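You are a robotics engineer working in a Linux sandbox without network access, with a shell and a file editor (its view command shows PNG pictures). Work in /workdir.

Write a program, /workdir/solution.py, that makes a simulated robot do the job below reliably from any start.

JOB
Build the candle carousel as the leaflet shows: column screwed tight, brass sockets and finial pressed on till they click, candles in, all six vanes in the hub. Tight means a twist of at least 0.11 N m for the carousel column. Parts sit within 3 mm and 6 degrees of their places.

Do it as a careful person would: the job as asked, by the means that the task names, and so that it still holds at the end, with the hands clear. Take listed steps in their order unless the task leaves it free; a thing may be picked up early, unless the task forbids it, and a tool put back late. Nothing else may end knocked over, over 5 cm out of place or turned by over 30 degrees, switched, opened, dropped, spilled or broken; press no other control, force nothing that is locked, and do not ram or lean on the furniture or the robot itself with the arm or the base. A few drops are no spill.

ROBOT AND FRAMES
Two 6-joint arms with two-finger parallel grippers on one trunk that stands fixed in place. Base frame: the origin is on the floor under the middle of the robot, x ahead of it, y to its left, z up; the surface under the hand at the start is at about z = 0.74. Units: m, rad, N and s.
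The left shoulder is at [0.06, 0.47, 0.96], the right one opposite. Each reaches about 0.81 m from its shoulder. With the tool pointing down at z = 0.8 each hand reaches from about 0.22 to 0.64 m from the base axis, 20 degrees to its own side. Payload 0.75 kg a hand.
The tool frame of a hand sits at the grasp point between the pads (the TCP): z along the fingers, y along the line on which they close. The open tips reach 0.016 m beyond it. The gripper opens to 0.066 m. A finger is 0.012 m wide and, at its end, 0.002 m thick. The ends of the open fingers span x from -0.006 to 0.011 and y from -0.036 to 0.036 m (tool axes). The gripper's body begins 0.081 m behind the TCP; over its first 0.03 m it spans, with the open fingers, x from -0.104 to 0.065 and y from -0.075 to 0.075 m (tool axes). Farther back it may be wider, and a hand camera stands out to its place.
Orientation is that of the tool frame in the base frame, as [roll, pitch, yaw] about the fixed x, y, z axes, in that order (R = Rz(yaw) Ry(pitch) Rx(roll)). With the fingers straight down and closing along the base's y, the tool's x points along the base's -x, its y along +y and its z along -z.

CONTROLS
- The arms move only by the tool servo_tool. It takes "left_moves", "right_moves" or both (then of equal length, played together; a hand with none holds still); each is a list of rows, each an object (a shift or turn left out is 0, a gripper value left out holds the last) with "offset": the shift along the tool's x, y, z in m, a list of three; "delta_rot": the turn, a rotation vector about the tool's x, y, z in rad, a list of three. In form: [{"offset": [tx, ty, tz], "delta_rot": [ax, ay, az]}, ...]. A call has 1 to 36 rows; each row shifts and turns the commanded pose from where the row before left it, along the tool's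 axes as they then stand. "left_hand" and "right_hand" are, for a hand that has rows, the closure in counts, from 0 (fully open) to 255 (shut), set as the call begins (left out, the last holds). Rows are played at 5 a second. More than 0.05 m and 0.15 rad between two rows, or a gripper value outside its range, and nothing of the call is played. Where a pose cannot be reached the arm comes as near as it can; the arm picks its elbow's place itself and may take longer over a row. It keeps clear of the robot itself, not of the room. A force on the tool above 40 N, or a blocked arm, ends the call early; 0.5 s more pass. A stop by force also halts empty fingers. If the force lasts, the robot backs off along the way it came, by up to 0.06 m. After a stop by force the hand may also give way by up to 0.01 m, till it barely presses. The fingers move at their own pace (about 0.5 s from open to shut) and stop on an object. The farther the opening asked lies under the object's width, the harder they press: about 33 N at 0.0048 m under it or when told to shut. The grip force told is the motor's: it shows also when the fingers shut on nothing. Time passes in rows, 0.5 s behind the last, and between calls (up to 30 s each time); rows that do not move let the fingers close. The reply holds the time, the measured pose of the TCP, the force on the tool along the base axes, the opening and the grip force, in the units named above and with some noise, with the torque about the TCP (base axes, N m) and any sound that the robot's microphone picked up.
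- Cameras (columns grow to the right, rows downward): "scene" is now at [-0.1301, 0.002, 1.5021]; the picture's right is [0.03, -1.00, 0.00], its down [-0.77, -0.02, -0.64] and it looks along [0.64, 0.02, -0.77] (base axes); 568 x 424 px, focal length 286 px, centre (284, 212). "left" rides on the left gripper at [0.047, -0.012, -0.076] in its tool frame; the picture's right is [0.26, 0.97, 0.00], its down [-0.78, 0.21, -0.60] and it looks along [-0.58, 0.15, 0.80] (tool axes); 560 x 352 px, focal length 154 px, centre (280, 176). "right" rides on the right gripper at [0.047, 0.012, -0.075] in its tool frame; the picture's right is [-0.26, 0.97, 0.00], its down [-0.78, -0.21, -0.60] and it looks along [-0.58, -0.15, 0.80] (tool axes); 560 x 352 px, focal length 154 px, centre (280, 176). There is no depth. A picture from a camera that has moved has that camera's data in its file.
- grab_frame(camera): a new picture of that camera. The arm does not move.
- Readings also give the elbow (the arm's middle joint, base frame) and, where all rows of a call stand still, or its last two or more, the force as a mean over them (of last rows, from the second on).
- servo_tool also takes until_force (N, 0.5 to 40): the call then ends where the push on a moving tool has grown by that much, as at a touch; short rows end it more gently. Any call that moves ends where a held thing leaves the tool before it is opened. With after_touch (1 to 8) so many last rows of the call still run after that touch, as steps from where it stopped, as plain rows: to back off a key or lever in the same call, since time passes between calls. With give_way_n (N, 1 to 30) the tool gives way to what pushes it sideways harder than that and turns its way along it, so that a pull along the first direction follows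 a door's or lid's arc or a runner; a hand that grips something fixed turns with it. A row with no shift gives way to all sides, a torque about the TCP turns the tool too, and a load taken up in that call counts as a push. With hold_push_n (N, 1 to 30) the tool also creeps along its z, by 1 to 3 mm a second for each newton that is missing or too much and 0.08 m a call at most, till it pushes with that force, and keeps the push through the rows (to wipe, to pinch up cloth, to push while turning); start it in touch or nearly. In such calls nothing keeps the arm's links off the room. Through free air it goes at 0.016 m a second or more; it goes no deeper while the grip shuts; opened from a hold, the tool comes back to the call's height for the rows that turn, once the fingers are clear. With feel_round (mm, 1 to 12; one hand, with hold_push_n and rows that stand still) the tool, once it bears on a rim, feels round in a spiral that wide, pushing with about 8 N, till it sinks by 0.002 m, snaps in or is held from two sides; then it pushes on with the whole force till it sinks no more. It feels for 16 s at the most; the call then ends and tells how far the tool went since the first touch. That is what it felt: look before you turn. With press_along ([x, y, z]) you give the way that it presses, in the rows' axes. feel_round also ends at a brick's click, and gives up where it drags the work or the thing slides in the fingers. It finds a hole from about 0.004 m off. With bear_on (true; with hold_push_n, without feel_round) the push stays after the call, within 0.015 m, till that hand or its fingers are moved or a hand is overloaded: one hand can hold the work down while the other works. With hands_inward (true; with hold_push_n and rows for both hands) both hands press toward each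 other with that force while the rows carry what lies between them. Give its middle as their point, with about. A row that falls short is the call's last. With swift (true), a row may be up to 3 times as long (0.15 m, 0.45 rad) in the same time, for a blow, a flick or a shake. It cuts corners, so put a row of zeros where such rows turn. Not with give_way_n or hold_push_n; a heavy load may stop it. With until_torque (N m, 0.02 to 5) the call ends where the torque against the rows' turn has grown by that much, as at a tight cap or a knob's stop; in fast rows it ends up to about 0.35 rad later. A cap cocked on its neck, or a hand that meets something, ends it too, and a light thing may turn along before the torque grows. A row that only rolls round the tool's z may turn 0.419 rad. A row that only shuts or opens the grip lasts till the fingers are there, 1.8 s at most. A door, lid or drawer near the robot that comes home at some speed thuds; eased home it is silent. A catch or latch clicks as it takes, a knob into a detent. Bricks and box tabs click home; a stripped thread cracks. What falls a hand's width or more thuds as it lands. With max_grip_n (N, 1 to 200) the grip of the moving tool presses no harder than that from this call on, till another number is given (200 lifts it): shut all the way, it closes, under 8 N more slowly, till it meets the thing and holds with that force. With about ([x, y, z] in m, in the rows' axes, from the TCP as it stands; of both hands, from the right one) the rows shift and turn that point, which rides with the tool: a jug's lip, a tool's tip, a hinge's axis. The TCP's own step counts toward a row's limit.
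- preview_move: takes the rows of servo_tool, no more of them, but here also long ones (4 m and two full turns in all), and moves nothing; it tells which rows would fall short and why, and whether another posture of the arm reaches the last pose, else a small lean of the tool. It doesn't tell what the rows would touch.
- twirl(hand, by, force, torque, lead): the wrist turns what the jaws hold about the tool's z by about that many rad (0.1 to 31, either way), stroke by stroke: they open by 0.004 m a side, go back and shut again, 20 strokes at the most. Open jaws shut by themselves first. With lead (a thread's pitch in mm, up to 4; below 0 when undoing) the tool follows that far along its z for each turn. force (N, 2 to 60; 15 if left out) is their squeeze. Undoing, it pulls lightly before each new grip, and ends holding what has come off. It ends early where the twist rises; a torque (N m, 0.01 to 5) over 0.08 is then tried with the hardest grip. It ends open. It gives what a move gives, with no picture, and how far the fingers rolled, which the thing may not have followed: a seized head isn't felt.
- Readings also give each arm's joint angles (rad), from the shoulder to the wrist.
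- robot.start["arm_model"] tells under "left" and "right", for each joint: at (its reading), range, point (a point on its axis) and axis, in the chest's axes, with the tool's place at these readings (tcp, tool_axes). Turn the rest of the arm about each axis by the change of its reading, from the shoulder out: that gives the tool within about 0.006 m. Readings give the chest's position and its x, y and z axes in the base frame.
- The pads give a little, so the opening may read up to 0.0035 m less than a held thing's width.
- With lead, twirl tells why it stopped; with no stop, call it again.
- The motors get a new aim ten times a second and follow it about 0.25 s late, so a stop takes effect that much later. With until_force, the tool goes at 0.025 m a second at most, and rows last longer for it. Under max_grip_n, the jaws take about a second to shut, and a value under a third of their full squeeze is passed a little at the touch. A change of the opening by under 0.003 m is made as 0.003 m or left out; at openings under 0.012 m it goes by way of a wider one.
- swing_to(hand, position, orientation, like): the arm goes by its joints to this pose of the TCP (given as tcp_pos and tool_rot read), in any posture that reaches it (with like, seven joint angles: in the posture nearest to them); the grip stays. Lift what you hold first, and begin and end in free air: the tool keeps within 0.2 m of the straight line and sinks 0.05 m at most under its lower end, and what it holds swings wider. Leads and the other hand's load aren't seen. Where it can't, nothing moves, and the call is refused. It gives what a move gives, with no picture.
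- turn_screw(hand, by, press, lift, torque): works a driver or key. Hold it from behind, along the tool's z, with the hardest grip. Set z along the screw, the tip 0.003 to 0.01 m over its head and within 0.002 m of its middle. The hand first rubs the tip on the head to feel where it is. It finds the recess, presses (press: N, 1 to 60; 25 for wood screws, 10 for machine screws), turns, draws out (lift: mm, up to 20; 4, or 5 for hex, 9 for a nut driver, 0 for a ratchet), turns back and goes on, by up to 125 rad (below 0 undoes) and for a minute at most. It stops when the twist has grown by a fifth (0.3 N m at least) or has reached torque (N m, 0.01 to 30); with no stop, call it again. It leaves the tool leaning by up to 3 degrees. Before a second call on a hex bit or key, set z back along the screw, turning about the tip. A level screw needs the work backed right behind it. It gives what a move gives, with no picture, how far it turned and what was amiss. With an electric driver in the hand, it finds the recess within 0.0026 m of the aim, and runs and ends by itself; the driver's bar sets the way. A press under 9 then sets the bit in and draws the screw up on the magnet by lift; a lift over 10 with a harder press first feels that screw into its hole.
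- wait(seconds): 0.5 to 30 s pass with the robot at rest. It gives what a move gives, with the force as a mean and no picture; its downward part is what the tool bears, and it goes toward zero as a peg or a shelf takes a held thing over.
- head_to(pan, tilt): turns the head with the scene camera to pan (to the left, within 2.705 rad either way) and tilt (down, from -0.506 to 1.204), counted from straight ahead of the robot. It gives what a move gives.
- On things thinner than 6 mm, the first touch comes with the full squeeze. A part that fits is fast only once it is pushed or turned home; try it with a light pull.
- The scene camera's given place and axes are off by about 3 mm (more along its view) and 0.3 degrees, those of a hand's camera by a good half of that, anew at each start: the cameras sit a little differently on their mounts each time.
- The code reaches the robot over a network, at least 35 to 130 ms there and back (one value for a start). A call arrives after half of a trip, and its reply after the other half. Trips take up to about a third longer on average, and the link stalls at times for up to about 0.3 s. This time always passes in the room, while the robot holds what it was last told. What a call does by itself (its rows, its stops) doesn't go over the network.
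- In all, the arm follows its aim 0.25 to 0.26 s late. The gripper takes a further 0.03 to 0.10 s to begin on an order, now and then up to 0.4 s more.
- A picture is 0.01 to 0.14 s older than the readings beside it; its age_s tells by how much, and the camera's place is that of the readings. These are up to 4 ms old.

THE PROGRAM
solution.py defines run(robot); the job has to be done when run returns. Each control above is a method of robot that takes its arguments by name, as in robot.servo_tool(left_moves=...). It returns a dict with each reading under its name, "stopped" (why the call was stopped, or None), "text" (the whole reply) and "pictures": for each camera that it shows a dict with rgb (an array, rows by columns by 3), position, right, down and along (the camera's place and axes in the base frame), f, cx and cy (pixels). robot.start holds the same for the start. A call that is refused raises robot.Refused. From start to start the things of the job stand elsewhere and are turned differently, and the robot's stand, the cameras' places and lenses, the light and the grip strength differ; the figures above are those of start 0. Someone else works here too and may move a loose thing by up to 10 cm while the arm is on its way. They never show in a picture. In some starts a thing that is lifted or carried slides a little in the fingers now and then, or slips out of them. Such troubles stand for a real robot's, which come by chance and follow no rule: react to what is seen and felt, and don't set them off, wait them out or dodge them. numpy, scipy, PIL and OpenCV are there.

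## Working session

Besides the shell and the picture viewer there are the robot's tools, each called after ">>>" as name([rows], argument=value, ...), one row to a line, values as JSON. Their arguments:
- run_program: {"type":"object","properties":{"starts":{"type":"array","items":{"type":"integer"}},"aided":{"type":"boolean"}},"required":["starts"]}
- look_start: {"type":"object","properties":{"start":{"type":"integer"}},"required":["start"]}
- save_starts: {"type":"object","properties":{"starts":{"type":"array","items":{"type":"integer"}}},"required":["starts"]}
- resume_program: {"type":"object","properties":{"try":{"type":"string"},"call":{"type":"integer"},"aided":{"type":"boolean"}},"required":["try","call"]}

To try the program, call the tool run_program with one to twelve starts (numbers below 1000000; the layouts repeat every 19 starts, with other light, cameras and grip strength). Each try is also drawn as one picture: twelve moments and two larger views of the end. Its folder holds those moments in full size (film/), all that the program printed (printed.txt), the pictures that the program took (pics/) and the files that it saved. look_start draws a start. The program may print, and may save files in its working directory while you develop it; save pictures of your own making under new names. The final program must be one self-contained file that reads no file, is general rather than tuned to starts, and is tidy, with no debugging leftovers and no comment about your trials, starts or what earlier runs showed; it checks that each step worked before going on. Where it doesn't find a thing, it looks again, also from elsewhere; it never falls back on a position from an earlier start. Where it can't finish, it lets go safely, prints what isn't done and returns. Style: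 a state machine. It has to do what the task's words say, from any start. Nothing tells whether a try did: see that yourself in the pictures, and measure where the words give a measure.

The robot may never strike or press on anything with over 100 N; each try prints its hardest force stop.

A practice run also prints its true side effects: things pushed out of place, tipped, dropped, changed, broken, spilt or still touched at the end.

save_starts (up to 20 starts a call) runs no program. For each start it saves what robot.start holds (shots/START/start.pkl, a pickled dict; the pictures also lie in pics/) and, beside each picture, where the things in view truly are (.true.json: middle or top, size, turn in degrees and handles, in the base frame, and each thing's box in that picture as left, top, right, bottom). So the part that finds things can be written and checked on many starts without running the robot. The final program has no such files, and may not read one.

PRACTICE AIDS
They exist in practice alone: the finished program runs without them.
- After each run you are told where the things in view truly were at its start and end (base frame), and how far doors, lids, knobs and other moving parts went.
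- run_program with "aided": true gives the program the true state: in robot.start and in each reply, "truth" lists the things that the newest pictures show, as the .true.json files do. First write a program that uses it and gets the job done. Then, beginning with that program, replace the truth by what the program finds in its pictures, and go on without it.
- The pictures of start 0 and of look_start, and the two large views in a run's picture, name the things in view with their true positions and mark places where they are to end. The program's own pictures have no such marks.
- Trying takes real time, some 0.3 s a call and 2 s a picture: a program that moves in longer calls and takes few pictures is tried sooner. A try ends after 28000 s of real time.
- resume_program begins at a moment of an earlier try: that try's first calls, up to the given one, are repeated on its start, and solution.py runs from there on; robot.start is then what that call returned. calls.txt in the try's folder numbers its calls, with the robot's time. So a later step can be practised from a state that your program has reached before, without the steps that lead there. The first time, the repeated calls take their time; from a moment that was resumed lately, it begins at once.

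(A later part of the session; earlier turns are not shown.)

```bash
cd /workdir/dev; cat m4_world.py m5_parts.py m9_plan.py
```

```text
# --------------------------------------------------------------- clearance

def slabs(*layers):
    return np.vstack([box(xs, ys, (z,)) for z, xs, ys in layers])


class Gripper:
    """The right hand's bulk in its tool frame; a finger is given from its tip's inner face outward."""

    TIP = np.array([0.003, 0.0, 0.016])
    WIDEST = 0.066
    FINGER = slabs((16, (-2.5, 8.5), (0, 1.8)), (-50, (-25, 26), (7, 10)), (-33, (-16, 17), (28,)),
                   (-44, (-21, 17), (35,)), (-58, (-27, 17), (35,)), (-78, (-27, 20), (9, 31))) / 1000
    BODY = [p / 1000 for p in (
        box((-26, 24), (-77, 77), (-102, -77)),
        slabs((-70, (40, 58), (-6, 28)), (-82, (20, 66), (-6, 28)), (-100, (20, 62), (-6, 28))),
        slabs((-94, (-102, -92), (-25, 25)), (-120, (-113, -40), (-25, 25)), (-140, (-80, -40), (-25, 25))),
        box((-42, 20), (-27, 27), (-135, -86)), lathe((43, -135), (43, -225), count=12))]
    FOREARM = 0.04

    def __init__(self):
        self.finger, self.body = Field([self.FINGER], 0.001, 0.04), Field(self.BODY, 0.003, 0.04)
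        self.finger_planes = planes_of(self.FINGER)
        self.bulk = np.vstack(self.BODY + [self.BODY[1] * [1, -1, 1]])

    def fingers(self, opening):
        return [(self.FINGER + [0, opening / 2, 0]) * [1, side, 1] for side in (-1, 1)]

    def finger_gap(self, local, opening):
        return self.finger(np.stack([local[..., 0], abs(local[..., 1]) - opening / 2, local[..., 2]], -1))

    def finger_depths(self, view, seat):
        """For each pixel of a hand camera, the depth at which a finger hides what lies beyond."""
        height, width = view.rgb.shape[:2]
        pixels = np.stack(np.meshgrid(np.arange(0.5, width, 2), np.arange(0.5, height, 2)), -1)
        rays = np.dstack([(pixels - view.centre) / view.f, np.ones(pixels.shape[:2])]) @ seat[:3, :3].T
        depth = np.full(pixels.shape[:2], np.inf, np.float32)
        for side in (-1, 1):
            mirror = np.array([1, side, 1])
            enter, leave = ray_spans(self.finger_planes, seat[:3, 3] * mirror - [0, view.opening / 2, 0], rays * mirror)
            depth = np.where((enter < leave) & (leave > 0), np.minimum(depth, enter), depth)
        depth[-12:] = 0
        return cv2.resize(ndimage.minimum_filter(depth, 3).astype(np.float32), (width, height), interpolation=cv2.INTER_NEAREST)

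# ------------------------------------------------------------------- parts

def vane_blade():
    outline = [(36.3, 7.6), (92.5, 18.7), (99.3, 15.85), (103.7, 9.35)]
    flat = np.array([(x, side * y, z) for x, y in outline for side in (-1, 1) for z in (-1.45, 1.45)])
    return apply(shift(0, 0, 5.9) @ turn(0, np.radians(28.5)), flat)


TABLE_HEIGHT, MAT_THICKNESS, MAT_HALF = 0.74, 0.010, np.array([0.16, 0.39])
FOOT_HEIGHT, FOOT_RADIUS = 0.018, 0.081
PIN_PLACES = [pose((0.062 * np.cos(a), 0.062 * np.sin(a), FOOT_HEIGHT)) for a in np.pi / 4 + np.arange(4) * np.pi / 2]
VANE_PLACES = [turn(2, a) @ shift(0.01635, 0, 0.02) for a in np.arange(6) * np.pi / 3]
DROOP = turn(1, np.radians(3))
RACK_PLACES = {'vane': [shift(x, y, 0.0145) @ DROOP for x in (-0.135, 0.02) for y in (0.17, 0.245, 0.32)],
               'candle': [shift(x, -0.33, 0.0) for x in (-0.105, -0.035, 0.035, 0.105)]}
SLOTS = {'column': ('foot', [shift(0, 0, FOOT_HEIGHT)]), 'socket': ('foot', PIN_PLACES), 'candle': ('socket', [shift(0, 0, 0.0103)]),
         'hub': ('column', [shift(0, 0, 0.14)]), 'vane': ('hub', [T @ DROOP for T in VANE_PLACES]),
         'finial': ('column', [shift(0, 0, 0.170)])}
SQUARE = np.array([[1, 1, 0], [-1, 1, 0], [-1, -1, 0], [1, -1, 0]])

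SHAPES = {
    'foot': Shape([('dark', lathe((85, 0), (85, 13.6), (80.8, 18), count=72)),
                   ('brass', lathe((3.9, 18), (3.9, 28.5), (2.8, 29.7), count=12))]
                  + [('brass', lathe((2.8, 18), (3.0, 23), (2.0, 24.2), count=12, centre=1000 * T[:2, 3]))
                     for T in PIN_PLACES], spacing=2.5, order=4),
    'column': Shape([('wood', lathe((15, 0), (15, 14), (11, 20))), ('wood', lathe((11, 20), (11, 95))),
                     ('wood', lathe((11, 95), (13.7, 102), (9, 110))), ('wood', lathe((9, 110), (9, 138))),
                     ('brass', lathe((8, 138), (8, 140))), (None, lathe((2.25, 140), (2.25, 179), (1, 180.3), count=12))],
                    [(ring(4, 0, 16), -EZ)], 2.0),
    'socket': Shape([('brass', lathe((9, 0), (9, 8))), ('brass', lathe((9, 7), (15, 9.3), (15, 10.3))),
                     ('brass', lathe((9.85, 10.3), (9.85, 24.9)))],
                    [(ring(6.8, 24.9), EZ), (ring(3.1, 0, 16), -EZ)], 1.0),
    'candle': Shape([('red', lathe((6.5, 0), (6.5, 61), (1.8, 71), count=24)), (None, lathe((0.9, 71), (0.9, 79), count=6))]),
    'hub': Shape([('dark', lathe((27.55, 0), (27.55, 20), count=6, phase=np.pi / 6))],
                 [(apply(T, SQUARE * 0.0039) * 1000, EZ) for T in VANE_PLACES] + [(ring(2.2, 20, 16), EZ)], 1.2, order=6),
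    'vane': Shape([('cream', vane_blade()), ('wood', box((-4.4, 39.7), (-4.9, 4.9), (0, 11.5))),
                   ('wood', box((-4, 4), (-4, 4), (-13, 0)))], order=1),
    'finial': Shape([('brass', lathe((7.6, 0), (7.6, 15.3), (6.15, 19), (2.35, 24), (0.4, 26)))],
                    [(ring(3.2, 0, 16), -EZ)], 1.0),
    'mat': Shape([('green', box((-160, 160), (-390, 390), (-10, 0)))], spacing=8),
    'racks': Shape([('wood', box((x - 12.5, x + 12.5), (157.5, 332.5), (0, 14))) for x in (-135, 20)]
                   + [('wood', box((-125, 125), (-349, -311), (0, 16))), ('wood', lathe((3, 0), (3, 10), count=8, centre=(108, -151)))],
                   spacing=2.5),
    'leaflet': Shape([('cream', slabs((1.5, (0, 150), (-210, 210)), (261, (150,), (-210, 210))))], spacing=6),
    'other kit': Shape([(None, box((72, 300), (430, 750), (-10, 0))), (None, box((130, 300), (445, 750), (0, 130)))], spacing=7),
    'trunk': Shape([(None, box((145, 175), (-700, 700), (760, 840)))], spacing=10),
}


class Thing:
    """A part or fixture, loose at a pose or riding at a place on its host."""

    def __init__(self, kind, place, host=None):
        self.kind, self.shape, self.place, self.host = kind, SHAPES[kind], place, host

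    @property
    def T(self):
        return self.place if self.host is None else self.host.T @ self.place

    @property
    def middle(self):
        return apply(self.T, self.shape.middle)


def carousel(T):
    """The finished carousel on a foot at T, in the order of building."""
    parts = [Thing('foot', T)]
    for kind, (host_kind, places) in SLOTS.items():
        parts += [Thing(kind, place, host) for host in parts if host.kind == host_kind for place in places]
    return parts


def heights(mat, points):
    """How high points lie over the table, or over the mat at its pose."""
    local = apply(inv(mat), points)
    return local[..., 2] + MAT_THICKNESS * ((abs(local[..., 0]) > MAT_HALF[0]) | (abs(local[..., 1]) > MAT_HALF[1]))


class Space:
    """The room around the things, as they stand at one moment."""

    def __init__(self, gripper, mat, things):
        self.gripper, self.mat = gripper, mat.T
        points = [apply(mat.T, mat.shape.points)] + [apply(t.T, t.shape.skin) for t in things if t is not mat]
        self.points = np.vstack(points).astype(np.float32)
        self.tall = self.points[self.points[:, 2] > self.mat[2, 3] + 0.06]

    def part_gap(self, shape, T):
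        near = self.points[norm(self.points - apply(T, shape.middle).astype(np.float32)) < shape.radius + 0.03]
        return shape.field(apply(inv(T), near)).min(initial=0.03)

    def gaps(self, chain, postures, opening, load=None):
        """The least clearance of the arm, and of a load (shape, pose in the tool), at each posture."""
        outline = np.vstack(self.gripper.fingers(opening))
        for elbow, wrist, tool in zip(*chain.frames(postures)):
            local = (self.points - tool[:3, 3].astype(np.float32)) @ tool[:3, :3].astype(np.float32)
            local = local[(abs(local[:, 0] + 0.02) < 0.13) & (abs(local[:, 1]) < 0.11) & (abs(local[:, 2] + 0.1) < 0.16)]
            local[:, 1] *= chain.side
            hand = np.minimum(self.gripper.finger_gap(local, opening), self.gripper.body(local))
            link = wrist[:3, 3] - elbow[:3, 3]
            along = np.clip((self.tall - elbow[:3, 3]) @ link / (link @ link), 0, 1)
            gap = min((hand + 0.035 * np.minimum(local[:, 2], 0)).min(initial=0.03),
                      norm(self.tall - elbow[:3, 3] - along[:, None] * link).min(initial=1) - Gripper.FOREARM - 0.01,
                      heights(self.mat, apply(tool, outline)).min() + 0.002,
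                      heights(self.mat, apply(tool, self.gripper.bulk)).min() - 0.004)
            if load is not None:
                shape, T = load[0], tool @ load[1]
                gap = min(gap, self.part_gap(shape, T), heights(self.mat, apply(T, shape.corners)).min())
            yield gap

# ---------------------------------------------------------------- planning

class Handling:
    """How one kind of part is held, lifted and set down. Lengths are given in mm, angles in degrees.

    holds: (pose between the pads in the part's frame, width, cost for mounting)
    rests: (direction that points down, cost) for setting it down between two grips
    """

    def __init__(self, holds, depth, steepest, rise, rests=(), squeeze=200, room=14, pace=1.0):
        self.holds, self.depth, self.steepest, self.rests = holds, depth / 1000, steepest, rests
        self.rise, self.squeeze, self.room, self.pace = rise / 1000, squeeze, room / 1000, pace


def at(x, z, roll=0, yaw=0):
    return turn(2, np.radians(yaw)) @ shift(x / 1000, 0, z / 1000) @ turn(0, np.radians(roll))


def tipped(degrees):
    return np.array([np.sin(np.radians(degrees)), 0, -np.cos(np.radians(degrees))])


HANDLING = {
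    'foot': Handling([(at(0, 25, yaw=yaw), 8, 0) for yaw in range(0, 90, 15)], 4, 50, 24, pace=0.25),
    'column': Handling([(at(0, 45), 22, 0), (at(0, 70), 22, 0.4), (at(0, 124), 18, 1.5)], 7, 90, 30,
                       [(tipped(91.2), 0.5), (-EZ, 1.5)]),
    'socket': Handling([(at(0, 20), 19.7, 0), (at(0, 2.5), 18, np.inf)], 4, 10, 25,
                       [(-EZ, 0), (tipped(57.2), 0.5), (tipped(109.4), 0.5)]),
    'candle': Handling([(at(0, 34), 13, 0), (at(0, 50), 13, 0.3)], 5, 60, 30, [(-EZ, 0.5), (tipped(90), 1)], squeeze=15),
    'hub': Handling([(at(0, 12, yaw=90), 47.7, 0)], 4, 40, 55, [(-EZ, 0), (EX, 2)], room=18),
    'vane': Handling([(at(14, 5.5), 9.8, 0), (at(25, 5.5), 9.8, 0.7), (at(25, 5.75, roll=90), 11.5, 4)], 4, 45, 28,
                     [((0.17, 0.47, -0.87), 0), ((0, -0.6, -0.8), 0.5), ((0.12, 0.74, -0.66), 1), ((-0.11, 0.99, -0.07), 2),
                      ((0, -0.22, 0.98), 3), ((-0.1, 0.8, 0.6), 3)]),
    'finial': Handling([(at(0, 9.5), 15.2, 0)], 4, 10, 40, [(-EZ, 0), (tipped(90), 1)]),
}


class Grips:
    """The tool poses for holding one kind of part, by class and by spin about the part's axis.
    The class stays the same while the part is held; the spin is free, as the part looks the same."""

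    def __init__(self, gripper, kind):
        shape, handling = SHAPES[kind], HANDLING[kind]
        pitches = range(0, 181, 15) if shape.order != 1 else range(-170, 181, 10)
        pads, rows = shift(handling.depth * EZ - Gripper.TIP), []
        for (hold, width, cost), pitch, side in itertools.product(handling.holds, pitches, (0, 1)):
            G = hold @ hand_pose(np.zeros(3), 0, np.radians(pitch), np.pi * side) @ pads
            local = apply(inv(G), shape.skin)
            local[:, 1] = abs(local[:, 1])
            if gripper.body(local).min() > 0.005 and gripper.finger_gap(local, width / 1000 + 0.003).min() > 0:
                steepness = abs(pitch) / handling.steepest
                rows.append((G, width / 1000, cost + 0.1 * side + steepness ** 2 if steepness <= 1 else np.inf))
        poses, self.widths, self.mounting = map(np.array, zip(*rows))
        spins = shape.order or 24
        self.poses = turn(2, 2 * np.pi * np.arange(spins) / spins) @ poses[:, None]
        self.openings = np.minimum(self.widths + handling.room, Gripper.WIDEST)
        self.outlines = np.array([np.vstack([finger[:4] for finger in gripper.fingers(opening)] + [gripper.bulk])
                                  for opening in self.openings])


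def turned_like(poses, T):
    return T is not None and np.sum(poses[..., :3, :3] * T[:3, :3], (-1, -2)) > 2.95


class Leg:
    """One carry: a hand takes a part with a grip and brings it to a pose, which may be its goal.
    With a rough grip the part may turn as the fingers close, so it is carried the way it lay."""

    def __init__(self, hand, grip, width, opening, cost, target=None, final=False):
        self.hand, self.grip, self.width, self.opening, self.cost = hand, grip, width, opening, cost
        self.target, self.final, self.rough = target, final, target is None


class Planner:
    """Finds the cheapest chain of carries that brings a part to a goal, setting it down twice at most."""

    BACK, EXTRA_LEG = 0.04, 2.5

    def __init__(self, rig, gripper, rng):
        self.chains, self.gripper, self.rng = [rig.chain[hand] for hand in HANDS], gripper, rng
        self.grips = {kind: Grips(gripper, kind) for kind in HANDLING}

    def stops(self, kind, tools):
        """The poses that must be in reach with these: themselves, backed off, and lifted."""
        return np.array([tools, tools @ shift(0, 0, -self.BACK), shift(0, 0, HANDLING[kind].rise) @ tools])

    def reach_costs(self, kind, poses, mat):
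        """How awkward each grip is for each hand, with the part at each pose."""
        grips = self.grips[kind]
        costs = np.full((len(poses), 2) + grips.poses.shape[:2], np.inf, np.float32)
        p, c, s = np.nonzero(np.einsum('pi,csi->pcs', poses[:, 2, :3], grips.poses[..., :3, 2]) < 0.1)
        tools = poses[p] @ grips.poses[c, s]
        margins = np.where(grips.outlines[0, :, 2] > 0, -0.0005, 0.005)
        clear = np.concatenate([np.all(heights(mat, apply(tools[k:k + 9000], grips.outlines[c[k:k + 9000]])) > margins, 1)
                                for k in range(0, len(tools) + 1, 9000)])
        p, c, s, tools = p[clear], c[clear], s[clear], tools[clear]
        slant = 0.6 * (np.arccos(-tools[:, 2, 2].clip(-1, 1)) / 0.8) ** 2 + 2 * tools[:, 2, 1] ** 2
        for k, chain in enumerate(self.chains):
            costs[p, k, c, s] = strain(chain, chain.inverse(self.stops(kind, tools))).mean(0) + slant
        return costs

    def crowding(self, kind, space, chain, tool, width, opening):
        """The cost of the little room that the hand has on its way to and from a grip."""
        gap = np.inf
        for size, tools in ((opening, tool @ shift(0, 0, np.linspace(0, -self.BACK, 4))),
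                            (width, shift(0, 0, np.array([0, 0.5, 1]) * HANDLING[kind].rise) @ tool)):
            for gap in itertools.accumulate(space.gaps(chain, chain.inverse(tools), size), min, initial=gap):
                if gap < 0.0009:
                    return np.inf
        return 0.002 / gap - 0.07

    def resting_places(self, kind, space, rests=None, most=700):
        """Poses on the mat with room around them, and their costs."""
        shape, n = SHAPES[kind], 12 * most
        downs, costs = map(np.array, zip(*(rests or HANDLING[kind].rests)))
        choice = self.rng.integers(len(downs), size=n)
        poses = turn(2, self.rng.uniform(-np.pi, np.pi, n)) @ laid(unit(downs))[choice]
        spots = self.rng.uniform(-1, 1, (n, 2)) * MAT_HALF - apply(poses, shape.middle)[:, :2]
        poses = shift(*spots.T, -(poses[:, 2, :3] @ shape.corners.T).min(1)) @ poses
        outline = apply(poses, shape.skin[::len(shape.skin) // 25])[..., :2]
        gaps = cKDTree(apply(inv(space.mat), space.points)[:, :2]).query(outline, distance_upper_bound=0.08)[0].min(1)
        keep = np.flatnonzero((gaps > 0.018) & np.all(abs(outline) < MAT_HALF, (1, 2)))[:most]
        return space.mat @ poses[keep], costs[choice[keep]] + 0.02 / gaps[keep]

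    def plan(self, thing, goal, here, there=None, favour=None):
        """The first carry toward a goal, or None. Given the room as it is going to be (`there`),
        the part is only set aside, to where it can be taken from then."""
        kind, T = thing.kind, thing.T
        if not thing.shape.order:
            T = T @ turn(2, np.arctan2(T[2, 1], T[2, 0]))
        poses, extra = np.array([T, goal]), np.zeros(0)
        costs = self.reach_costs(kind, poses, here.mat)
        costs[0] -= turned_like(T @ self.grips[kind].poses, favour)
        checked = set()
        steps, cost = (None, np.inf) if there else self.cheapest(kind, poses, costs, extra, checked, here, here)
        if cost > self.EXTRA_LEG + 1.5 and HANDLING[kind].rests and np.isfinite(costs[0]).any():
            places, extra = self.resting_places(kind, there or here)
            poses, costs = np.vstack([poses, places]), np.vstack([costs, self.reach_costs(kind, places, here.mat)])
            steps, cost = self.cheapest(kind, poses, costs, extra + self.EXTRA_LEG, checked, here, there or here)
        if steps is None:
            return None
        grips, ((_, k, c, s), (p, _, _, spin)) = self.grips[kind], steps[:2]
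        self.steps = steps, poses, costs  #dev
        grip = inv(thing.T) @ T @ grips.poses[c, s]
        return Leg(HANDS[k], grip, grips.widths[c], grips.openings[c], cost, poses[p] @ grips.poses[c, spin] @ inv(grip), p == 1)

    def cheapest(self, kind, poses, costs, extra, checked, here, there):
        """Steps (pose, hand, class, spin) from pose 0 to pose 1. Room is checked only for steps that look best."""
        grips, best, found = self.grips[kind], costs.min(-1), (None, np.inf)
        for attempt in range(3000):
            holding, lying = [best[1] + grips.mounting], [np.full(len(extra), np.inf)]
            for _ in range(2):
                lying.append((best[2:] + holding[-1]).min((1, 2)) + extra)
                via = (best[2:] + lying[-1][:, None, None]).min(0, initial=np.inf)
                holding.append(np.minimum(holding[0], via))
            if there is not here:
                holding[2] = via
            cost = np.min(best[0] + holding[2])
            if cost + 0.01 * attempt >= found[1]:
                break
            steps, p = [], 0
            for level in (2, 1, 0):
                k, c = np.unravel_index(np.argmin(best[p] + holding[level]), best[p].shape)
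                direct = grips.mounting[c] if level < 2 or there is here else np.inf
                after = int(np.argmin(best[:, k, c] + np.r_[np.inf, direct, lying[level]]))
                steps += [(n, k, c, costs[n, k, c].argmin()) for n in (p, after)]
                p = after
                if p == 1:
                    break
            for p, k, c, s in sorted(set(steps) - checked):
                if np.isfinite(cost):
                    checked.add((p, k, c, s))
                    more = self.crowding(kind, there if p else here, self.chains[k], poses[p] @ grips.poses[c, s],
                                         grips.widths[c], grips.openings[c])
                    costs[p, k, c, s] += more
                    cost, best[p, k, c] = cost + more, costs[p, k, c].min()
            if cost < found[1]:
                found = steps, cost
        return found

    def rough_plan(self, thing, space, favour=None):
        """A carry for a part that lies where no proper grip reaches it, or None."""
        rng, n, best = self.rng, 12000, None
        holds, widths, _ = map(np.array, zip(*HANDLING[thing.kind].holds))
        surface = apply(thing.T, thing.shape.skin)
        for hand, chain in zip(HANDS, self.chains):
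            choice, depths = rng.integers(len(holds), size=n), rng.uniform(0.001, 0.005, n)
            azimuths = np.arctan2(*(thing.middle - chain.shoulder)[1::-1]) + rng.normal(0, 0.8, n)
            tools = hand_pose((thing.T @ holds[choice])[:, :3, 3], azimuths, rng.uniform(0, 1, n), rng.uniform(-np.pi, np.pi, n))
            tools = tools @ shift(np.c_[rng.normal(0, 0.0015, (n, 2)), depths] - Gripper.TIP)
            openings = np.minimum(widths[choice] / 1000 + rng.uniform(0.006, 0.022, n), Gripper.WIDEST)
            skews = tools[:, :3, 1] @ thing.T[:3, 0 if thing.shape.order == 1 else 2]
            costs = strain(chain, chain.inverse(self.stops(thing.kind, tools))).mean(0) + 8 * skews ** 2 + 0.005 / depths
            costs -= 2 * turned_like(tools, favour)
            for side in (-0.5, 0.5):
                costs[heights(space.mat, apply(tools @ shift(0, side * openings, 0), Gripper.TIP)) < 0] = np.inf
            for k in np.argsort(costs)[:2500]:
                if costs[k] < (best.cost if best else np.inf):
                    local = apply(shift(0, 0, np.arange(3) * 0.005) @ inv(tools[k]), surface)
                    gap, width = self.gripper.finger_gap(local, openings[k]).min(), widths[choice[k]] / 1000
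                    if gap > 0.0015:
                        cost = costs[k] + 0.003 / gap + self.crowding(thing.kind, space, chain, tools[k], width, openings[k])
                        if cost < (best.cost if best else np.inf):
                            best = Leg(hand, inv(thing.T) @ tools[k], width, openings[k], cost)
        return best

    def target(self, kind, arm, leg, space, targets, costs=0.0):
        """The best of some poses for the part as the hand now holds it, or None."""
        tools = targets @ (inv(arm.load[1]) if arm.load else leg.grip)
        costs = costs + strain(arm.chain, arm.chain.inverse(self.stops(kind, tools))).mean(0) + 2 * tools[:, 2, 2] + 2
        best, least = None, np.inf
        for k in np.argsort(costs)[:60]:
            if costs[k] < least:
                cost = costs[k] + self.crowding(kind, space, arm.chain, tools[k], leg.width, leg.opening)
                best, least = (targets[k], cost) if cost < least else (best, least)
        return best

    def spot(self, thing, arm, leg, space):
        """A pose on the open mat, in easy reach, for a held part turned the way it lay; or None."""
        places, costs = self.resting_places(thing.kind, space, [(-thing.T[2, :3], 0)])
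        far = np.maximum(norm((places[:, :3, 3] - arm.chain.shoulder)[:, :2]) - 0.46, 0)
        return self.target(thing.kind, arm, leg, space, places, 2 * costs + 15 * far)
```

```bash
cd /workdir/dev; cat hooks.py sol.sh v.py ed.py rp.py mk.sh
```

```text
"""dev hooks, injected into lib"""
import pickle, time, os, sys, io
import numpy as np, cv2
import lib
from lib import *
from sheet import sheet
exec(open('/workdir/dev/rec.py').read().replace("if extra: print(","if extra: log("))
class G: robot=None; f=None; t0=time.time(); quiet=False; stop=None; pics=True; echo=False; skip=()
def log(*a):
    if G.f is None: G.f=open('log.txt','a')
    line=f"{getattr(G.robot,'n',0)} "+' '.join(str(x) for x in a).replace('np.float64','').replace('  ',' ').replace('[ ','[')
    G.f.write(line+'\n'); G.f.flush()
    if G.echo: print(line)
def change(A,B,shape):
    if not shape.order: B=alike(B,A,0)
    return f"d{mm(B[:3,3]-A[:3,3])} r{deg(rotvec(B@inv(A)))}"
def draw(view,items,scale=3,centre=None,size=60):
    c=view.project(apply(items[0][1],items[0][0].middle) if centre is None else centre)[0]
    M=np.array([[scale,0,scale*(size-c[0])],[0,scale,scale*(size-c[1])]],float)
    im=cv2.warpAffine(view.rgb,M,(int(2*size*scale),)*2,flags=cv2.INTER_CUBIC)
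    for k,(sh,T) in list(enumerate(items))[::-1]:
        X,px,*_=seen_edges(sh,T,view,[],most=200)
        for p in px@M[:,:2].T+M[:,2]: cv2.circle(im,tuple(np.rint(p*16).astype(int)),8,[(0,255,255),(255,0,255),(0,255,0),(80,80,255)][k%4],-1,cv2.LINE_AA,4)
    return im
def note(tag,views,items):
    if not G.pics or not views: return
    os.makedirs('n',exist_ok=True); ims=[]
    for v in views[:4]:
        sh,T=items[0]; c=apply(T,sh.middle); size=float(np.clip(1.25*sh.radius*v.f/max(norm(c-v.eye),.03),40,170)); ims.append(draw(v,items,150/size,c,size))
    sheet(ims,4 if len(ims)>3 else len(ims),f"n/{G.robot.n:04d}_{tag}.jpg")
def describe(B):
    if not B.leg: return 'NONE'
    if B.leg.rough: L=B.leg; W=B.part.T@L.grip; return f"ROUGH {L.hand} {L.cost:.1f} @{mm(apply(inv(B.bench.mat.T),B.part.middle)[:2])} open {mm(L.opening)} lean {deg(angle_between(W[:3,2],-EZ))} y {L.grip[:3,1].round(2)}"
    steps,poses,costs=B.planner.steps; g=B.planner.grips[B.part.kind]; o=[]
    for p,k,c,s in steps:
        W=poses[p]@g.poses[c,s]
        o.append(f"{'LR'[k]}{deg(angle_between(W[:3,2],-EZ)):.0f}"+('' if p==1 else f"@{mm(apply(inv(B.bench.mat.T),poses[p][:3,3])[:2]).round().astype(int)}t{deg(angle_between(poses[p][:3,2],EZ)):.0f}")+f"({costs[p,k,c,s]:.1f})")
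    return f"{B.leg.cost:.1f} w{mm(B.leg.width)} "+' '.join(o)
class Pk(pickle.Pickler):
    def persistent_id(s,o):
        if isinstance(o,Shape): return ('shape',[k for k,v in SHAPES.items() if v is o][0])
        if o is G.robot and o is not None: return ('robot',)
        if isinstance(o,Gripper): return ('gripper',)
        if isinstance(o,Planner): return ('planner',)
def dump(B,state,path):
    keep=[(a.depths,) for a in B.body.arms.values()]
    for a in B.body.arms.values(): a.depths={}
    for v in getattr(B,'views',[]): v.cache={}
    with open(path,'wb') as f: Pk(f).dump((B,state,G.robot.n))
    for a,k in zip(B.body.arms.values(),keep): a.depths=k[0]
def restore(path,robot):
    g=Gripper()
    class Un(pickle.Unpickler):
        def persistent_load(s,i): return SHAPES[i[1]] if i[0]=='shape' else {'robot':robot,'gripper':g,'planner':None}[i[0]]
    B,state,n=Un(open(path,'rb')).load(); [a.__dict__.setdefault('pace',1.0) for a in B.body.arms.values()]; B.planner=Planner(B.body.rig,g,B.rng)
    if robot is not None: robot.n=n
    G.robot=robot
    return B,state
def checkpoint(B,state):
    name=state.__name__; log('==',name,B.part.kind if B.part else '',f'{time.time()-G.t0:.0f}s')
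    if name in('choose','mount','screw','inspect','recover') and G.pics: os.makedirs('s',exist_ok=True); dump(B,name,f's/{G.robot.n:04d}_{name}.pkl')
    if name=='choose' and B.sited and int(os.getcwd().split('start')[-1].split('/')[0] if 'start' in os.getcwd() else -1) in G.skip:
        be=B.bench; be.parts=[p for p in be.parts if p.kind not in('socket','candle')]
    if G.stop and G.stop(B,name): raise Stop()
class Stop(Exception): pass
def truth(thing):
    L=[t for t in getattr(G.robot,'truth',None) or [] if thing.kind in t['name'].split()[-1]]
    if not L: return ''
    t=min(L,key=lambda t:norm(np.array(t['centre'])-thing.middle))
    return f"TRUE d{mm(np.array(t['centre'])-thing.middle)} tilt {t['tilt']}/{deg(angle_between(thing.T[:3,2],EZ)):.0f}"+(f" yaw {t['yaw']:.0f}/{deg(np.arctan2(thing.T[1,0],thing.T[0,0])):.0f}" if thing.shape.order else '')
for k in ('truth','log','note','change','describe','checkpoint','mm','deg'): setattr(lib,k,globals()[k])
def start(robot,path=None,stop=None):
    G.robot=robot=Recorder(robot,1 if path else 0); G.stop=stop
    try:
        if path: B,state=restore('/workdir/runs/'+path,robot); B.run(getattr(B,state))
        else: Builder(robot).run()
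    except Stop: print('stopped at',robot.n)
    print('calls',robot.n,f'{time.time()-G.t0:.0f}s cpu {time.process_time():.0f}s')
#!/bin/bash
# sol.sh [checkpoint|-] [max troubles] [stop expr]: installs a dev solution with a frozen copy of the library
cd /workdir/dev; ./mk.sh; python3 -c "import lib" || exit 1
P=None; [ -n "$1" ] && [ "$1" != "-" ] && P="'$1'"
cat > /workdir/solution.py <<EOT
import sys; sys.path.insert(0,'/workdir/dev')
from hooks import *
count=[0]; G.skip=[$SKIP]
def stop(B,name):
    count[0]+=name in('recover','seek')
    return count[0]>${2:-3} or (${3:-False})
def run(robot): start(robot,$P,stop)
EOT
import sys,cv2,glob,numpy as np
run=sys.argv[1]; rows=[]
for a in sys.argv[2:]:
    for f in sorted(glob.glob(f'/workdir/runs/{run}/n/{int(a):04d}_*.jpg')):
        im=cv2.imread(f)
        for k in range(im.shape[1]//299):
            t=cv2.resize(im[:,k*(im.shape[1]//(im.shape[1]//299)):][:,:300],(300,300)); cv2.rectangle(t,(0,0),(130,20),(0,0,0),-1); cv2.putText(t,f.split('/')[-1][:-4],(2,15),0,.5,(0,255,255),1); rows.append(t)
rows+=[rows[0]*0]*(-len(rows)%4); cv2.imwrite('/workdir/v/a.png',np.vstack([np.hstack(rows[i:i+4]) for i in range(0,len(rows),4)]))
def sub(f,a,b):
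    s=open(f).read(); assert s.count(a)==1,(f,s.count(a),a[:70]); open(f,'w').write(s.replace(a,b))
def between(f,a,b,new):
    """replace from the start of a up to (not including) b"""
    s=open(f).read(); assert s.count(a)==1,(f,s.count(a),a[:70]); i=s.index(a); j=s.index(b,i+len(a)) if b else len(s); open(f,'w').write(s[:i]+new+s[j:])
"""dev: load recorded calls"""
import pickle, cv2, numpy as np
def calls(run):
    out=[]
    with open(f'/workdir/runs/{run}/calls.pkl','rb') as f:
        while True:
            try: n,k,r=pickle.load(f)
            except EOFError: break
            if isinstance(r,dict):
                for p in r.get('pictures',{}).values():
                    if p['rgb'].ndim<3: p['rgb']=cv2.imdecode(p['rgb'],cv2.IMREAD_COLOR)
            out.append((n,k,r))
    return out
#!/bin/bash
# builds lib.py from the parts
cd /workdir/dev; cat m[0-9]_*.py m[a-j]_*.py 2>/dev/null > lib.py; true
```

```bash
cd /workdir/runs; cut -c1-190 036_start30/log.txt | head -90
```

```text
0 == survey 1s
64 found [('hub', (1.51))] of 1
64 found [('candle', (1.46)), ('candle', (1.4)), ('candle', (1.4)), ('candle', (1.51))] of 4
64 found [('vane', (1.38)), ('vane', (1.31)), ('vane', (1.35)), ('vane', (1.37)), ('vane', (1.3)), ('vane', (1.13))] of 6
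64 found [('column', (1.33))] of 1
64 found [('socket', (1.4)), ('socket', (1.47)), ('socket', (1.39)), ('socket', (1.48)), ('finial', (1.56))] of 5
64 == choose 335s
64 == choose_site 335s
64 site [45. -190.  -0.] [(0.797), (0.504)]
64 == choose 335s
64 == clear_site 335s
64 plan socket aside 3.2 w19.7 R0@[-30 -250]t0(0.0) R0@[-89 -240]t0(0.0) R0@[-89 -240]t0(0.0) R0(0.2)
64 == approach socket 340s
70 refit socket [(1.5), (1.5)] d[0.2 -0.1 0.1] r[-0.1 -0.4 0. ]
70 plan socket aside 2.2 w19.7 R0@[-29 -250]t0(-1.0) R0@[-99 -246]t0(0.0) R0@[-99 -246]t0(0.0) R0(0.2)
70 == grasp socket 362s
74 close 0.66 0.57 d[0.1 0. 0.3] r[-0.2 -0.5 0. ]
76 shut [0.8 0.5 -0.4] width 18.5 19.7
78 held 0.68 77 d[-0.5 -0.  0.5] r[-0. -0.3 -0. ] w 18.5 TRUE d[-55.9 83.2 -24. ] tilt 0/2
78 == set_down socket 378s
80 held 0.68 77 d[-0.1 -0.  0.1] r[-0. -0.3 -0. ] w 18.5 TRUE d[-44.3 -43.7 -23. ] tilt 0/0
85 down [-4. -2.4 -0.1]
88 == choose socket 399s
88 == clear_site socket 399s
88 plan foot 0.3 w8.0 R15@[55 0]t0(0.1) R15(0.1)
88 == approach foot 404s
94 built foot 0.63 184 d[0.1 -0.5 0.4] r[-0.2 -0. -0.2] TRUE d[0.1 1.4 0.8] tilt 0/0 yaw -89/0
94 pins [0.43 0.  0.98 0.  0.98 0.  0.97 0. ] -1.0
94 plan foot -0.7 w8.0 R15@[55 0]t0(-0.9) R15(0.1)
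94 == grasp foot 414s
98 close 0.64 0.65 d[0.1 0.2 -0. ] r[-0.3 0. -0. ]
102 shut [-0.6 0.2 0.7] width 7.0 8.0
104 held 0.67 47 d[0.2 0. -0.2] r[-0.1 0.2 0. ] w 7.0 TRUE d[0.2 1.1 0.4] tilt 2/3 yaw -89/0
104 == set_down foot 433s
107 held 0.66 49 d[-0.  0. -0.1] r[-0. -0.1 0. ] w 7.0 TRUE d[2.1 0.8 -0.7] tilt 1/1 yaw -148/-59
112 TROUBLE the hand has met something
112 == recover foot 469s
116 == set_down foot 484s
118 held 0.21 49 d[0.1 0. -0.3] r[-0. 0. -0.] w 7.0 TRUE d[3.  1. -0.5] tilt 5/0 yaw -146/-58
123 TROUBLE the hand has met something
123 == recover foot 509s
127 == set_down foot 523s
129 held 0.18 47 d[-0.6 0.  0.1] r[-0. -0.7 0. ] w 7.0 TRUE d[2.5 1.1 0.6] tilt 4/1 yaw -145/-58
137 down [1.2 0.1 6.4]
140 == choose foot 571s
140 plan column 1.8 w22.0 R46@[-102 186]t91(0.8) R45(0.6)
140 == approach column 571s
146 refit column [(1.27), (1.03)] d[1.7 1.1 0.1] r[-0.1 -0. -0.3]
146 plan column 0.8 w22.0 R46@[-100 187]t91(-0.2) R45(0.6)
146 == grasp column 578s
150 close 0.63 0.55 d[-0. -0. 0.] r[-0. -0. -0.]
153 shut [-0.9 -0.6 -0.9] width 20.7 22.0
155 held 0.56 45 d[0.1 0. 0.3] r[0. -0. 0.] w 20.7 TRUE d[-0.7 -1.1 1.1] tilt 90/90
155 == mount column 592s
161 held 0.55 45 d[-0. -0. -0.] r[0. -0. 0.] w 20.7 TRUE d[3.3 0.7 0.1] tilt 0/0
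161 built foot 0.37 122 d[0.6 -0.1 1.2] r[-0.  0.  2.1] TRUE d[3.1 2.2 6. ] tilt 4/0 yaw -145/-56
161 pins [0.01 0.01 0.  0.  0.56 0.  0.87 0. ] 1.0
174 peck [0. 0.] [0.8 1.2 15.1] tool [-0.5 -1.2 -0.5]
186 peck [0. -0.5] [0.1 0.1 11.3] tool [-0. -0.1 -0. ]
195 peck [0.5 -1.5] [2.2 -2.3 10.5] tool [2.1 -0.9 2.1]
207 peck [0.2 -1.2] [0.8 -0.7 11.2] tool [0.7 -0.4 0.7]
225 peck [-1.  1.2] [-0.6 0.4 11.4] tool [-0.4 0.3 -0.4]
227 == mount column 885s
233 held 0.15 48 d[-1. 0. -1.] r[-0. -0.9 -0. ] w 20.7 TRUE d[2.6 -1.8 0.9] tilt 4/1
233 built foot 0.35 123 d[0.4 1.8 0.2] r[0. -0.  0.2] TRUE d[2.7 3.3 7. ] tilt 4/0 yaw -145/-56
233 pins [0.  0.  0.37 0.  0.86 0.  0.83 0. ] -1.0
245 peck [0. 0.] [1.1 0.4 12. ] tool [0. -1.2 0. ]
257 peck [-0.2 -0.2] [0.4 0.5 12. ] tool [-0.2 -0.5 -0.2]
267 peck [0. -1.2] [1.1 -0.9 11.5] tool [0.9 -0.7 0.9]
276 peck [-1.  0.8] [0.7 0.6 11.3] tool [-0.2 -0.9 -0.2]
285 peck [-1. 1.] [-0.3 1.6 11.6] tool [-1.1 -0.3 -1.1]
287 == mount column 1119s
293 held 0.22 48 d[-1.3 -0.1 -1.1] r[0. -0.9 0. ] w 20.7 TRUE d[3.3 -1.  1.7] tilt 3/1
293 built foot 0.35 118 d[0.5 0.5 0.1] r[0. -0. -1.6] TRUE d[2.2 4.9 7.1] tilt 4/0 yaw -146/-57
293 pins [0.  0.  0.  0.  0.95 0.  0.82 0.01] -1.0
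311 peck [0. 0.] [0.8 1.4 15.5] tool [-0.7 -1.3 -0.7]
317 peck [0. -0.2] [0.1 0.1 11.6] tool [-0.1 -0.2 -0.1]
323 peck [0.2 -1.2] [0.9 0.2 11.6] tool [0.1 -0.9 0.1]
334 peck [0.2 -1.5] [1.3 0. 11.6] tool [0.3 -1.3 0.3]
338 peck [0.2 -1.8] [1.3 -0.5 11.6] tool [0.7 -1.1 0.7]
340 == mount column 1311s
340 == set_down column 1311s
342 held 0.22 48 d[-1.4 -0. -1.1] r[0. -1. 0.] w 20.7 TRUE d[1.6 -1.4 -3.5] tilt 96/91
348 down [0. -0.8 -0.6]
351 == choose column 1345s
351 plan column 1.8 w22.0 R46@[-108  59]t91(0.9) R45(0.6)
351 == approach column 1345s
357 refit column [(1.16), (1.2)] d[2.1 -2.8 1.1] r[0.2 0.1 1.3]
357 plan column 0.8 w22.0 R46@[-106  56]t91(-0.2) R45(0.6)
357 == grasp column 1351s
```

```bash
cd /workdir/runs; cut -c1-190 036_start33/log.txt | tail -n +1 | grep -v "^[0-9]* \(pins\|stroke\)" | tail -90
```

```text
689 sunk 0.7 [-5.46 -8.02 5.54]
689 == release candle 1808s
692 == check candle 1816s
696 check candle 0.74 89 d[-0.3 0.1 1.2] r[-0. 0. -0.] TRUE d[0.2 4.3 1.2] tilt 0/0
696 == choose candle 1819s
696 plan candle 0.5 w13.0 R0@[105 -330]t0(0.1) R0(0.4)
696 == approach candle 1819s
702 refit candle [(1.51)] d[-0.7 -0.5 0.4] r[0. -0.1 -0. ]
702 plan candle -0.5 w13.0 R0@[105 -331]t0(-0.9) R0(0.4)
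702 == grasp candle 1826s
706 close 0.69 0.69 d[0. 0.1 0.2] r[0.1 -0.1 -0. ]
708 shut [-0.8 -0.5 -0.1] width 11.9 13.0
710 held 0.11 59 d[0.1 -0.  0.1] r[-0. -0.3 0. ] w 11.9 TRUE d[0.7 3.8 0.8] tilt 6/2
710 == mount candle 1841s
716 held 0.7 62 d[1.8 -0.  0.8] r[0.1 2.2 -0. ] w 11.9 TRUE d[-1.1 3.7 -2. ] tilt 4/2
716 built socket 0.11 308 d[0.8 0.1 -0. ] r[-0. -0. -0.] TRUE d[-21.6  6.6  0.6] tilt 0/0
729 built foot 0.59 417 d[0. -0.1 0.9] r[-0.  0.  0.5] TRUE d[-0.3 2.9 0.3] tilt 0/0 yaw 93/-76
729 audit foot 0.59 414 d[0. 0. 0.1] r[-0. -0. -0.] TRUE d[-0.3 2.9 0.3] tilt 0/0 yaw 93/-76
729 audit column 0.49 458 d[0.1 0.2 -0.5] r[-0.  0.2 0. ] TRUE d[-0.3 2.9 1. ] tilt 0/0
729 audit socket 0.19 380 d[1.5 0.7 0.5] r[-0. 0. 0.] TRUE d[10.2 -3.5 0.7] tilt 1/0
729 audit socket 0.17 328 d[-0.1 -0.6 -0.2] r[0. -0. -0.] TRUE d[-11.6 81.4  0.7] tilt 1/0
729 audit socket 0.11 344 d[-0.  0.4 -0. ] r[0. 0. -0.] TRUE d[7.1 13.3 0.7] tilt 0/0
729 audit socket 0.2 303 d[-0.9 0.1 -0.2] r[0. -0. -0.] TRUE d[-9.7 10.2 -0.3] tilt 0/0
729 audit candle 0.13 322 d[0.8 -1. -0.1] r[0. 0. -0.] TRUE d[10.2 -2.5 0.3] tilt 1/0
729 audit candle 0.19 239 d[0.6 0.8 -0. ] r[0. -0. -0.] TRUE d[-7.6 -6.6 0.3] tilt 0/0
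729 audit candle 0.16 338 d[-1.4 0.1 -0.5] r[-0. 0. -0.] TRUE d[7.1 13.3 0.3] tilt 0/0
729 == mount candle 1885s
736 held 0.75 62 d[-0.1 -0.1 0.5] r[0.1 0.3 -0. ] w 11.9 TRUE d[-0.2 3.2 -0.8] tilt 2/1
736 built socket 0.15 317 d[-0. -0.1 -0. ] r[-0. 0. -0.] TRUE d[-9.7 10.4 0.6] tilt 0/0
748 built foot 0.57 378 d[0. 0. 0.4] r[0. -0.  0.7] TRUE d[-0.3 2.7 0.7] tilt 0/0 yaw 93/-77
748 audit foot 0.57 375 d[0. -0.  0.1] r[-0. -0.  0.4] TRUE d[-0.3 2.7 0.7] tilt 0/0 yaw 93/-77
748 audit column 0.54 353 d[0.2 0.1 0.6] r[0. 0. -0.] TRUE d[-0.3 2.7 1.4] tilt 0/0
748 audit socket 0.22 414 d[-0.  0.6 0.5] r[-0. -0. 0.] TRUE d[-8.8 9.5 0.1] tilt 0/0
748 == mount candle 1927s
755 held 0.73 62 d[0.1 -0.  0.2] r[-0.  0.3 0. ] w 11.9 TRUE d[-0.5 3.1 -1. ] tilt 2/1
755 built socket 0.18 256 d[-1.3 0.4 0.5] r[-0. 0. -0.] TRUE d[-7.5 9.  0.1] tilt 0/0
767 built foot 0.57 408 d[0. 0. 0.2] r[-0.  0.1 0.5] TRUE d[-0.3 2.9 1. ] tilt 0/0 yaw 93/12
767 audit foot 0.57 408 d[0. -0. 0.] r[-0.  0.  0.1] TRUE d[-0.3 3.  1. ] tilt 0/0 yaw 93/12
767 audit column 0.49 426 d[0.  0.1 -0.5] r[0.1 -0.  0. ] TRUE d[-0.3 3.  1.7] tilt 0/0
767 audit socket 0.28 280 d[-2. -2.3 -0.4] r[0. 0. 0.] TRUE d[-10.  84.2  1.4] tilt 1/0
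767 == mount candle 1970s
767 == set_down candle 1970s
769 held 0.75 62 d[0. -0.  0.5] r[0. 0. -0.] w 11.9 TRUE d[0.2 2.3 0.3] tilt 2/1
774 down [0.9 0.4 1.1]
777 == choose candle 1989s
777 == seek candle 1989s
828 found [('candle', (1.37)), ('candle', (1.34)), ('candle', (1.5))] of 3
828 found [('socket', (1.31)), ('socket', (1.35)), ('socket', (1.36))] of 3
828 == choose candle 2059s
828 plan socket NONE
828 plan socket NONE
828 plan socket NONE
828 plan socket NONE
828 plan socket NONE
828 plan socket NONE
828 plan socket ROUGH right 1.7 @[-93. -227.] open 41.5 lean 5.7 y [0.87 -0.5 -0.05]
828 == approach socket 2071s
836 refit socket [(1.61), (1.62)] d[0.1 0.2 -0.6] r[-0. -0.1 0. ]
836 plan socket ROUGH right -0.2 @[-92.9 -226.8] open 39.4 lean 0.3 y [0.93 -0.38 -0.01]
836 == grasp socket 2095s
840 close 0.74 0.7 d[0. -0. -0.2] r[-0.1 0.2 -0. ]
843 shut [0.3 1.1 1.2] width 18.3 19.7
845 held 0.46 76 d[-0.3 0.  0.5] r[0.  0.2 -0. ] w 18.3 TRUE d[0.1 2.4 2.1] tilt 3/1
845 == set_down socket 2114s
846   [846 servo_tool t=1354.8] heard: pop, thud
847 held 0.11 76 d[-0.3 -0. -0.3] r[-0. -0.3 0. ] w 18.3 TRUE d[-12.5  5.7 14.7] tilt 127/1
849   [849 servo_tool t=1357.3] stopped in row 3 (right hand): the force on the tool passed its limit at 48 N (the readings are from after the stop); the commanded pose is now the measured o
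849 TROUBLE stopped in row 3 (right hand): the force on the tool passed its limit at 48 N (the readings are from after the stop); the commanded pose is now the measured one
849 == recover socket 2138s
853 == set_down socket 2149s
855 held 0.11 72 d[0.2 0. 0.1] r[0. -0.1 0. ] w 17.7 TRUE d[7.9 -7.7 15.2] tilt 127/3
857   [857 servo_tool t=1371.6] stopped in row 3 (right hand): the force on the tool passed its limit at 43 N (the readings are from after the stop); the commanded pose is now the measured o
857 TROUBLE stopped in row 3 (right hand): the force on the tool passed its limit at 43 N (the readings are from after the stop); the commanded pose is now the measured one
857 == recover socket 2184s
861 == set_down socket 2194s
863 held 0.13 72 d[0.3 0. 0. ] r[0. -0. -0.] w 17.7 TRUE d[-10.  15.1 14.6] tilt 126/2
865   [865 servo_tool t=1384.6] stopped in row 2 (right hand): the force on the tool passed its limit at 53 N (the readings are from after the stop); the commanded pose is now the measured o
865 TROUBLE stopped in row 2 (right hand): the force on the tool passed its limit at 53 N (the readings are from after the stop); the commanded pose is now the measured one
865 == recover socket 2217s
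869 == set_down socket 2227s
871 held 0.21 74 d[0.5 0. 0.1] r[0.  0.1 -0. ] w 17.4 TRUE d[3.3 -10.7 14.6] tilt 125/2
873   [873 servo_tool t=1398.4] stopped in row 3 (right hand): the force on the tool passed its limit at 52 N (the readings are from after the stop); the commanded pose is now the measured o
873 TROUBLE stopped in row 3 (right hand): the force on the tool passed its limit at 52 N (the readings are from after the stop); the commanded pose is now the measured one
873 == recover socket 2257s
876   [876 servo_tool t=1402.3] stopped in row 2 (right hand): the held thing left the tool; the commanded pose is now the measured one
877 == set_down socket 2266s
879 TROUBLE the socket has left the fingers
879 == recover socket 2269s
883 == choose socket 2277s
883 == seek socket 2277s
```

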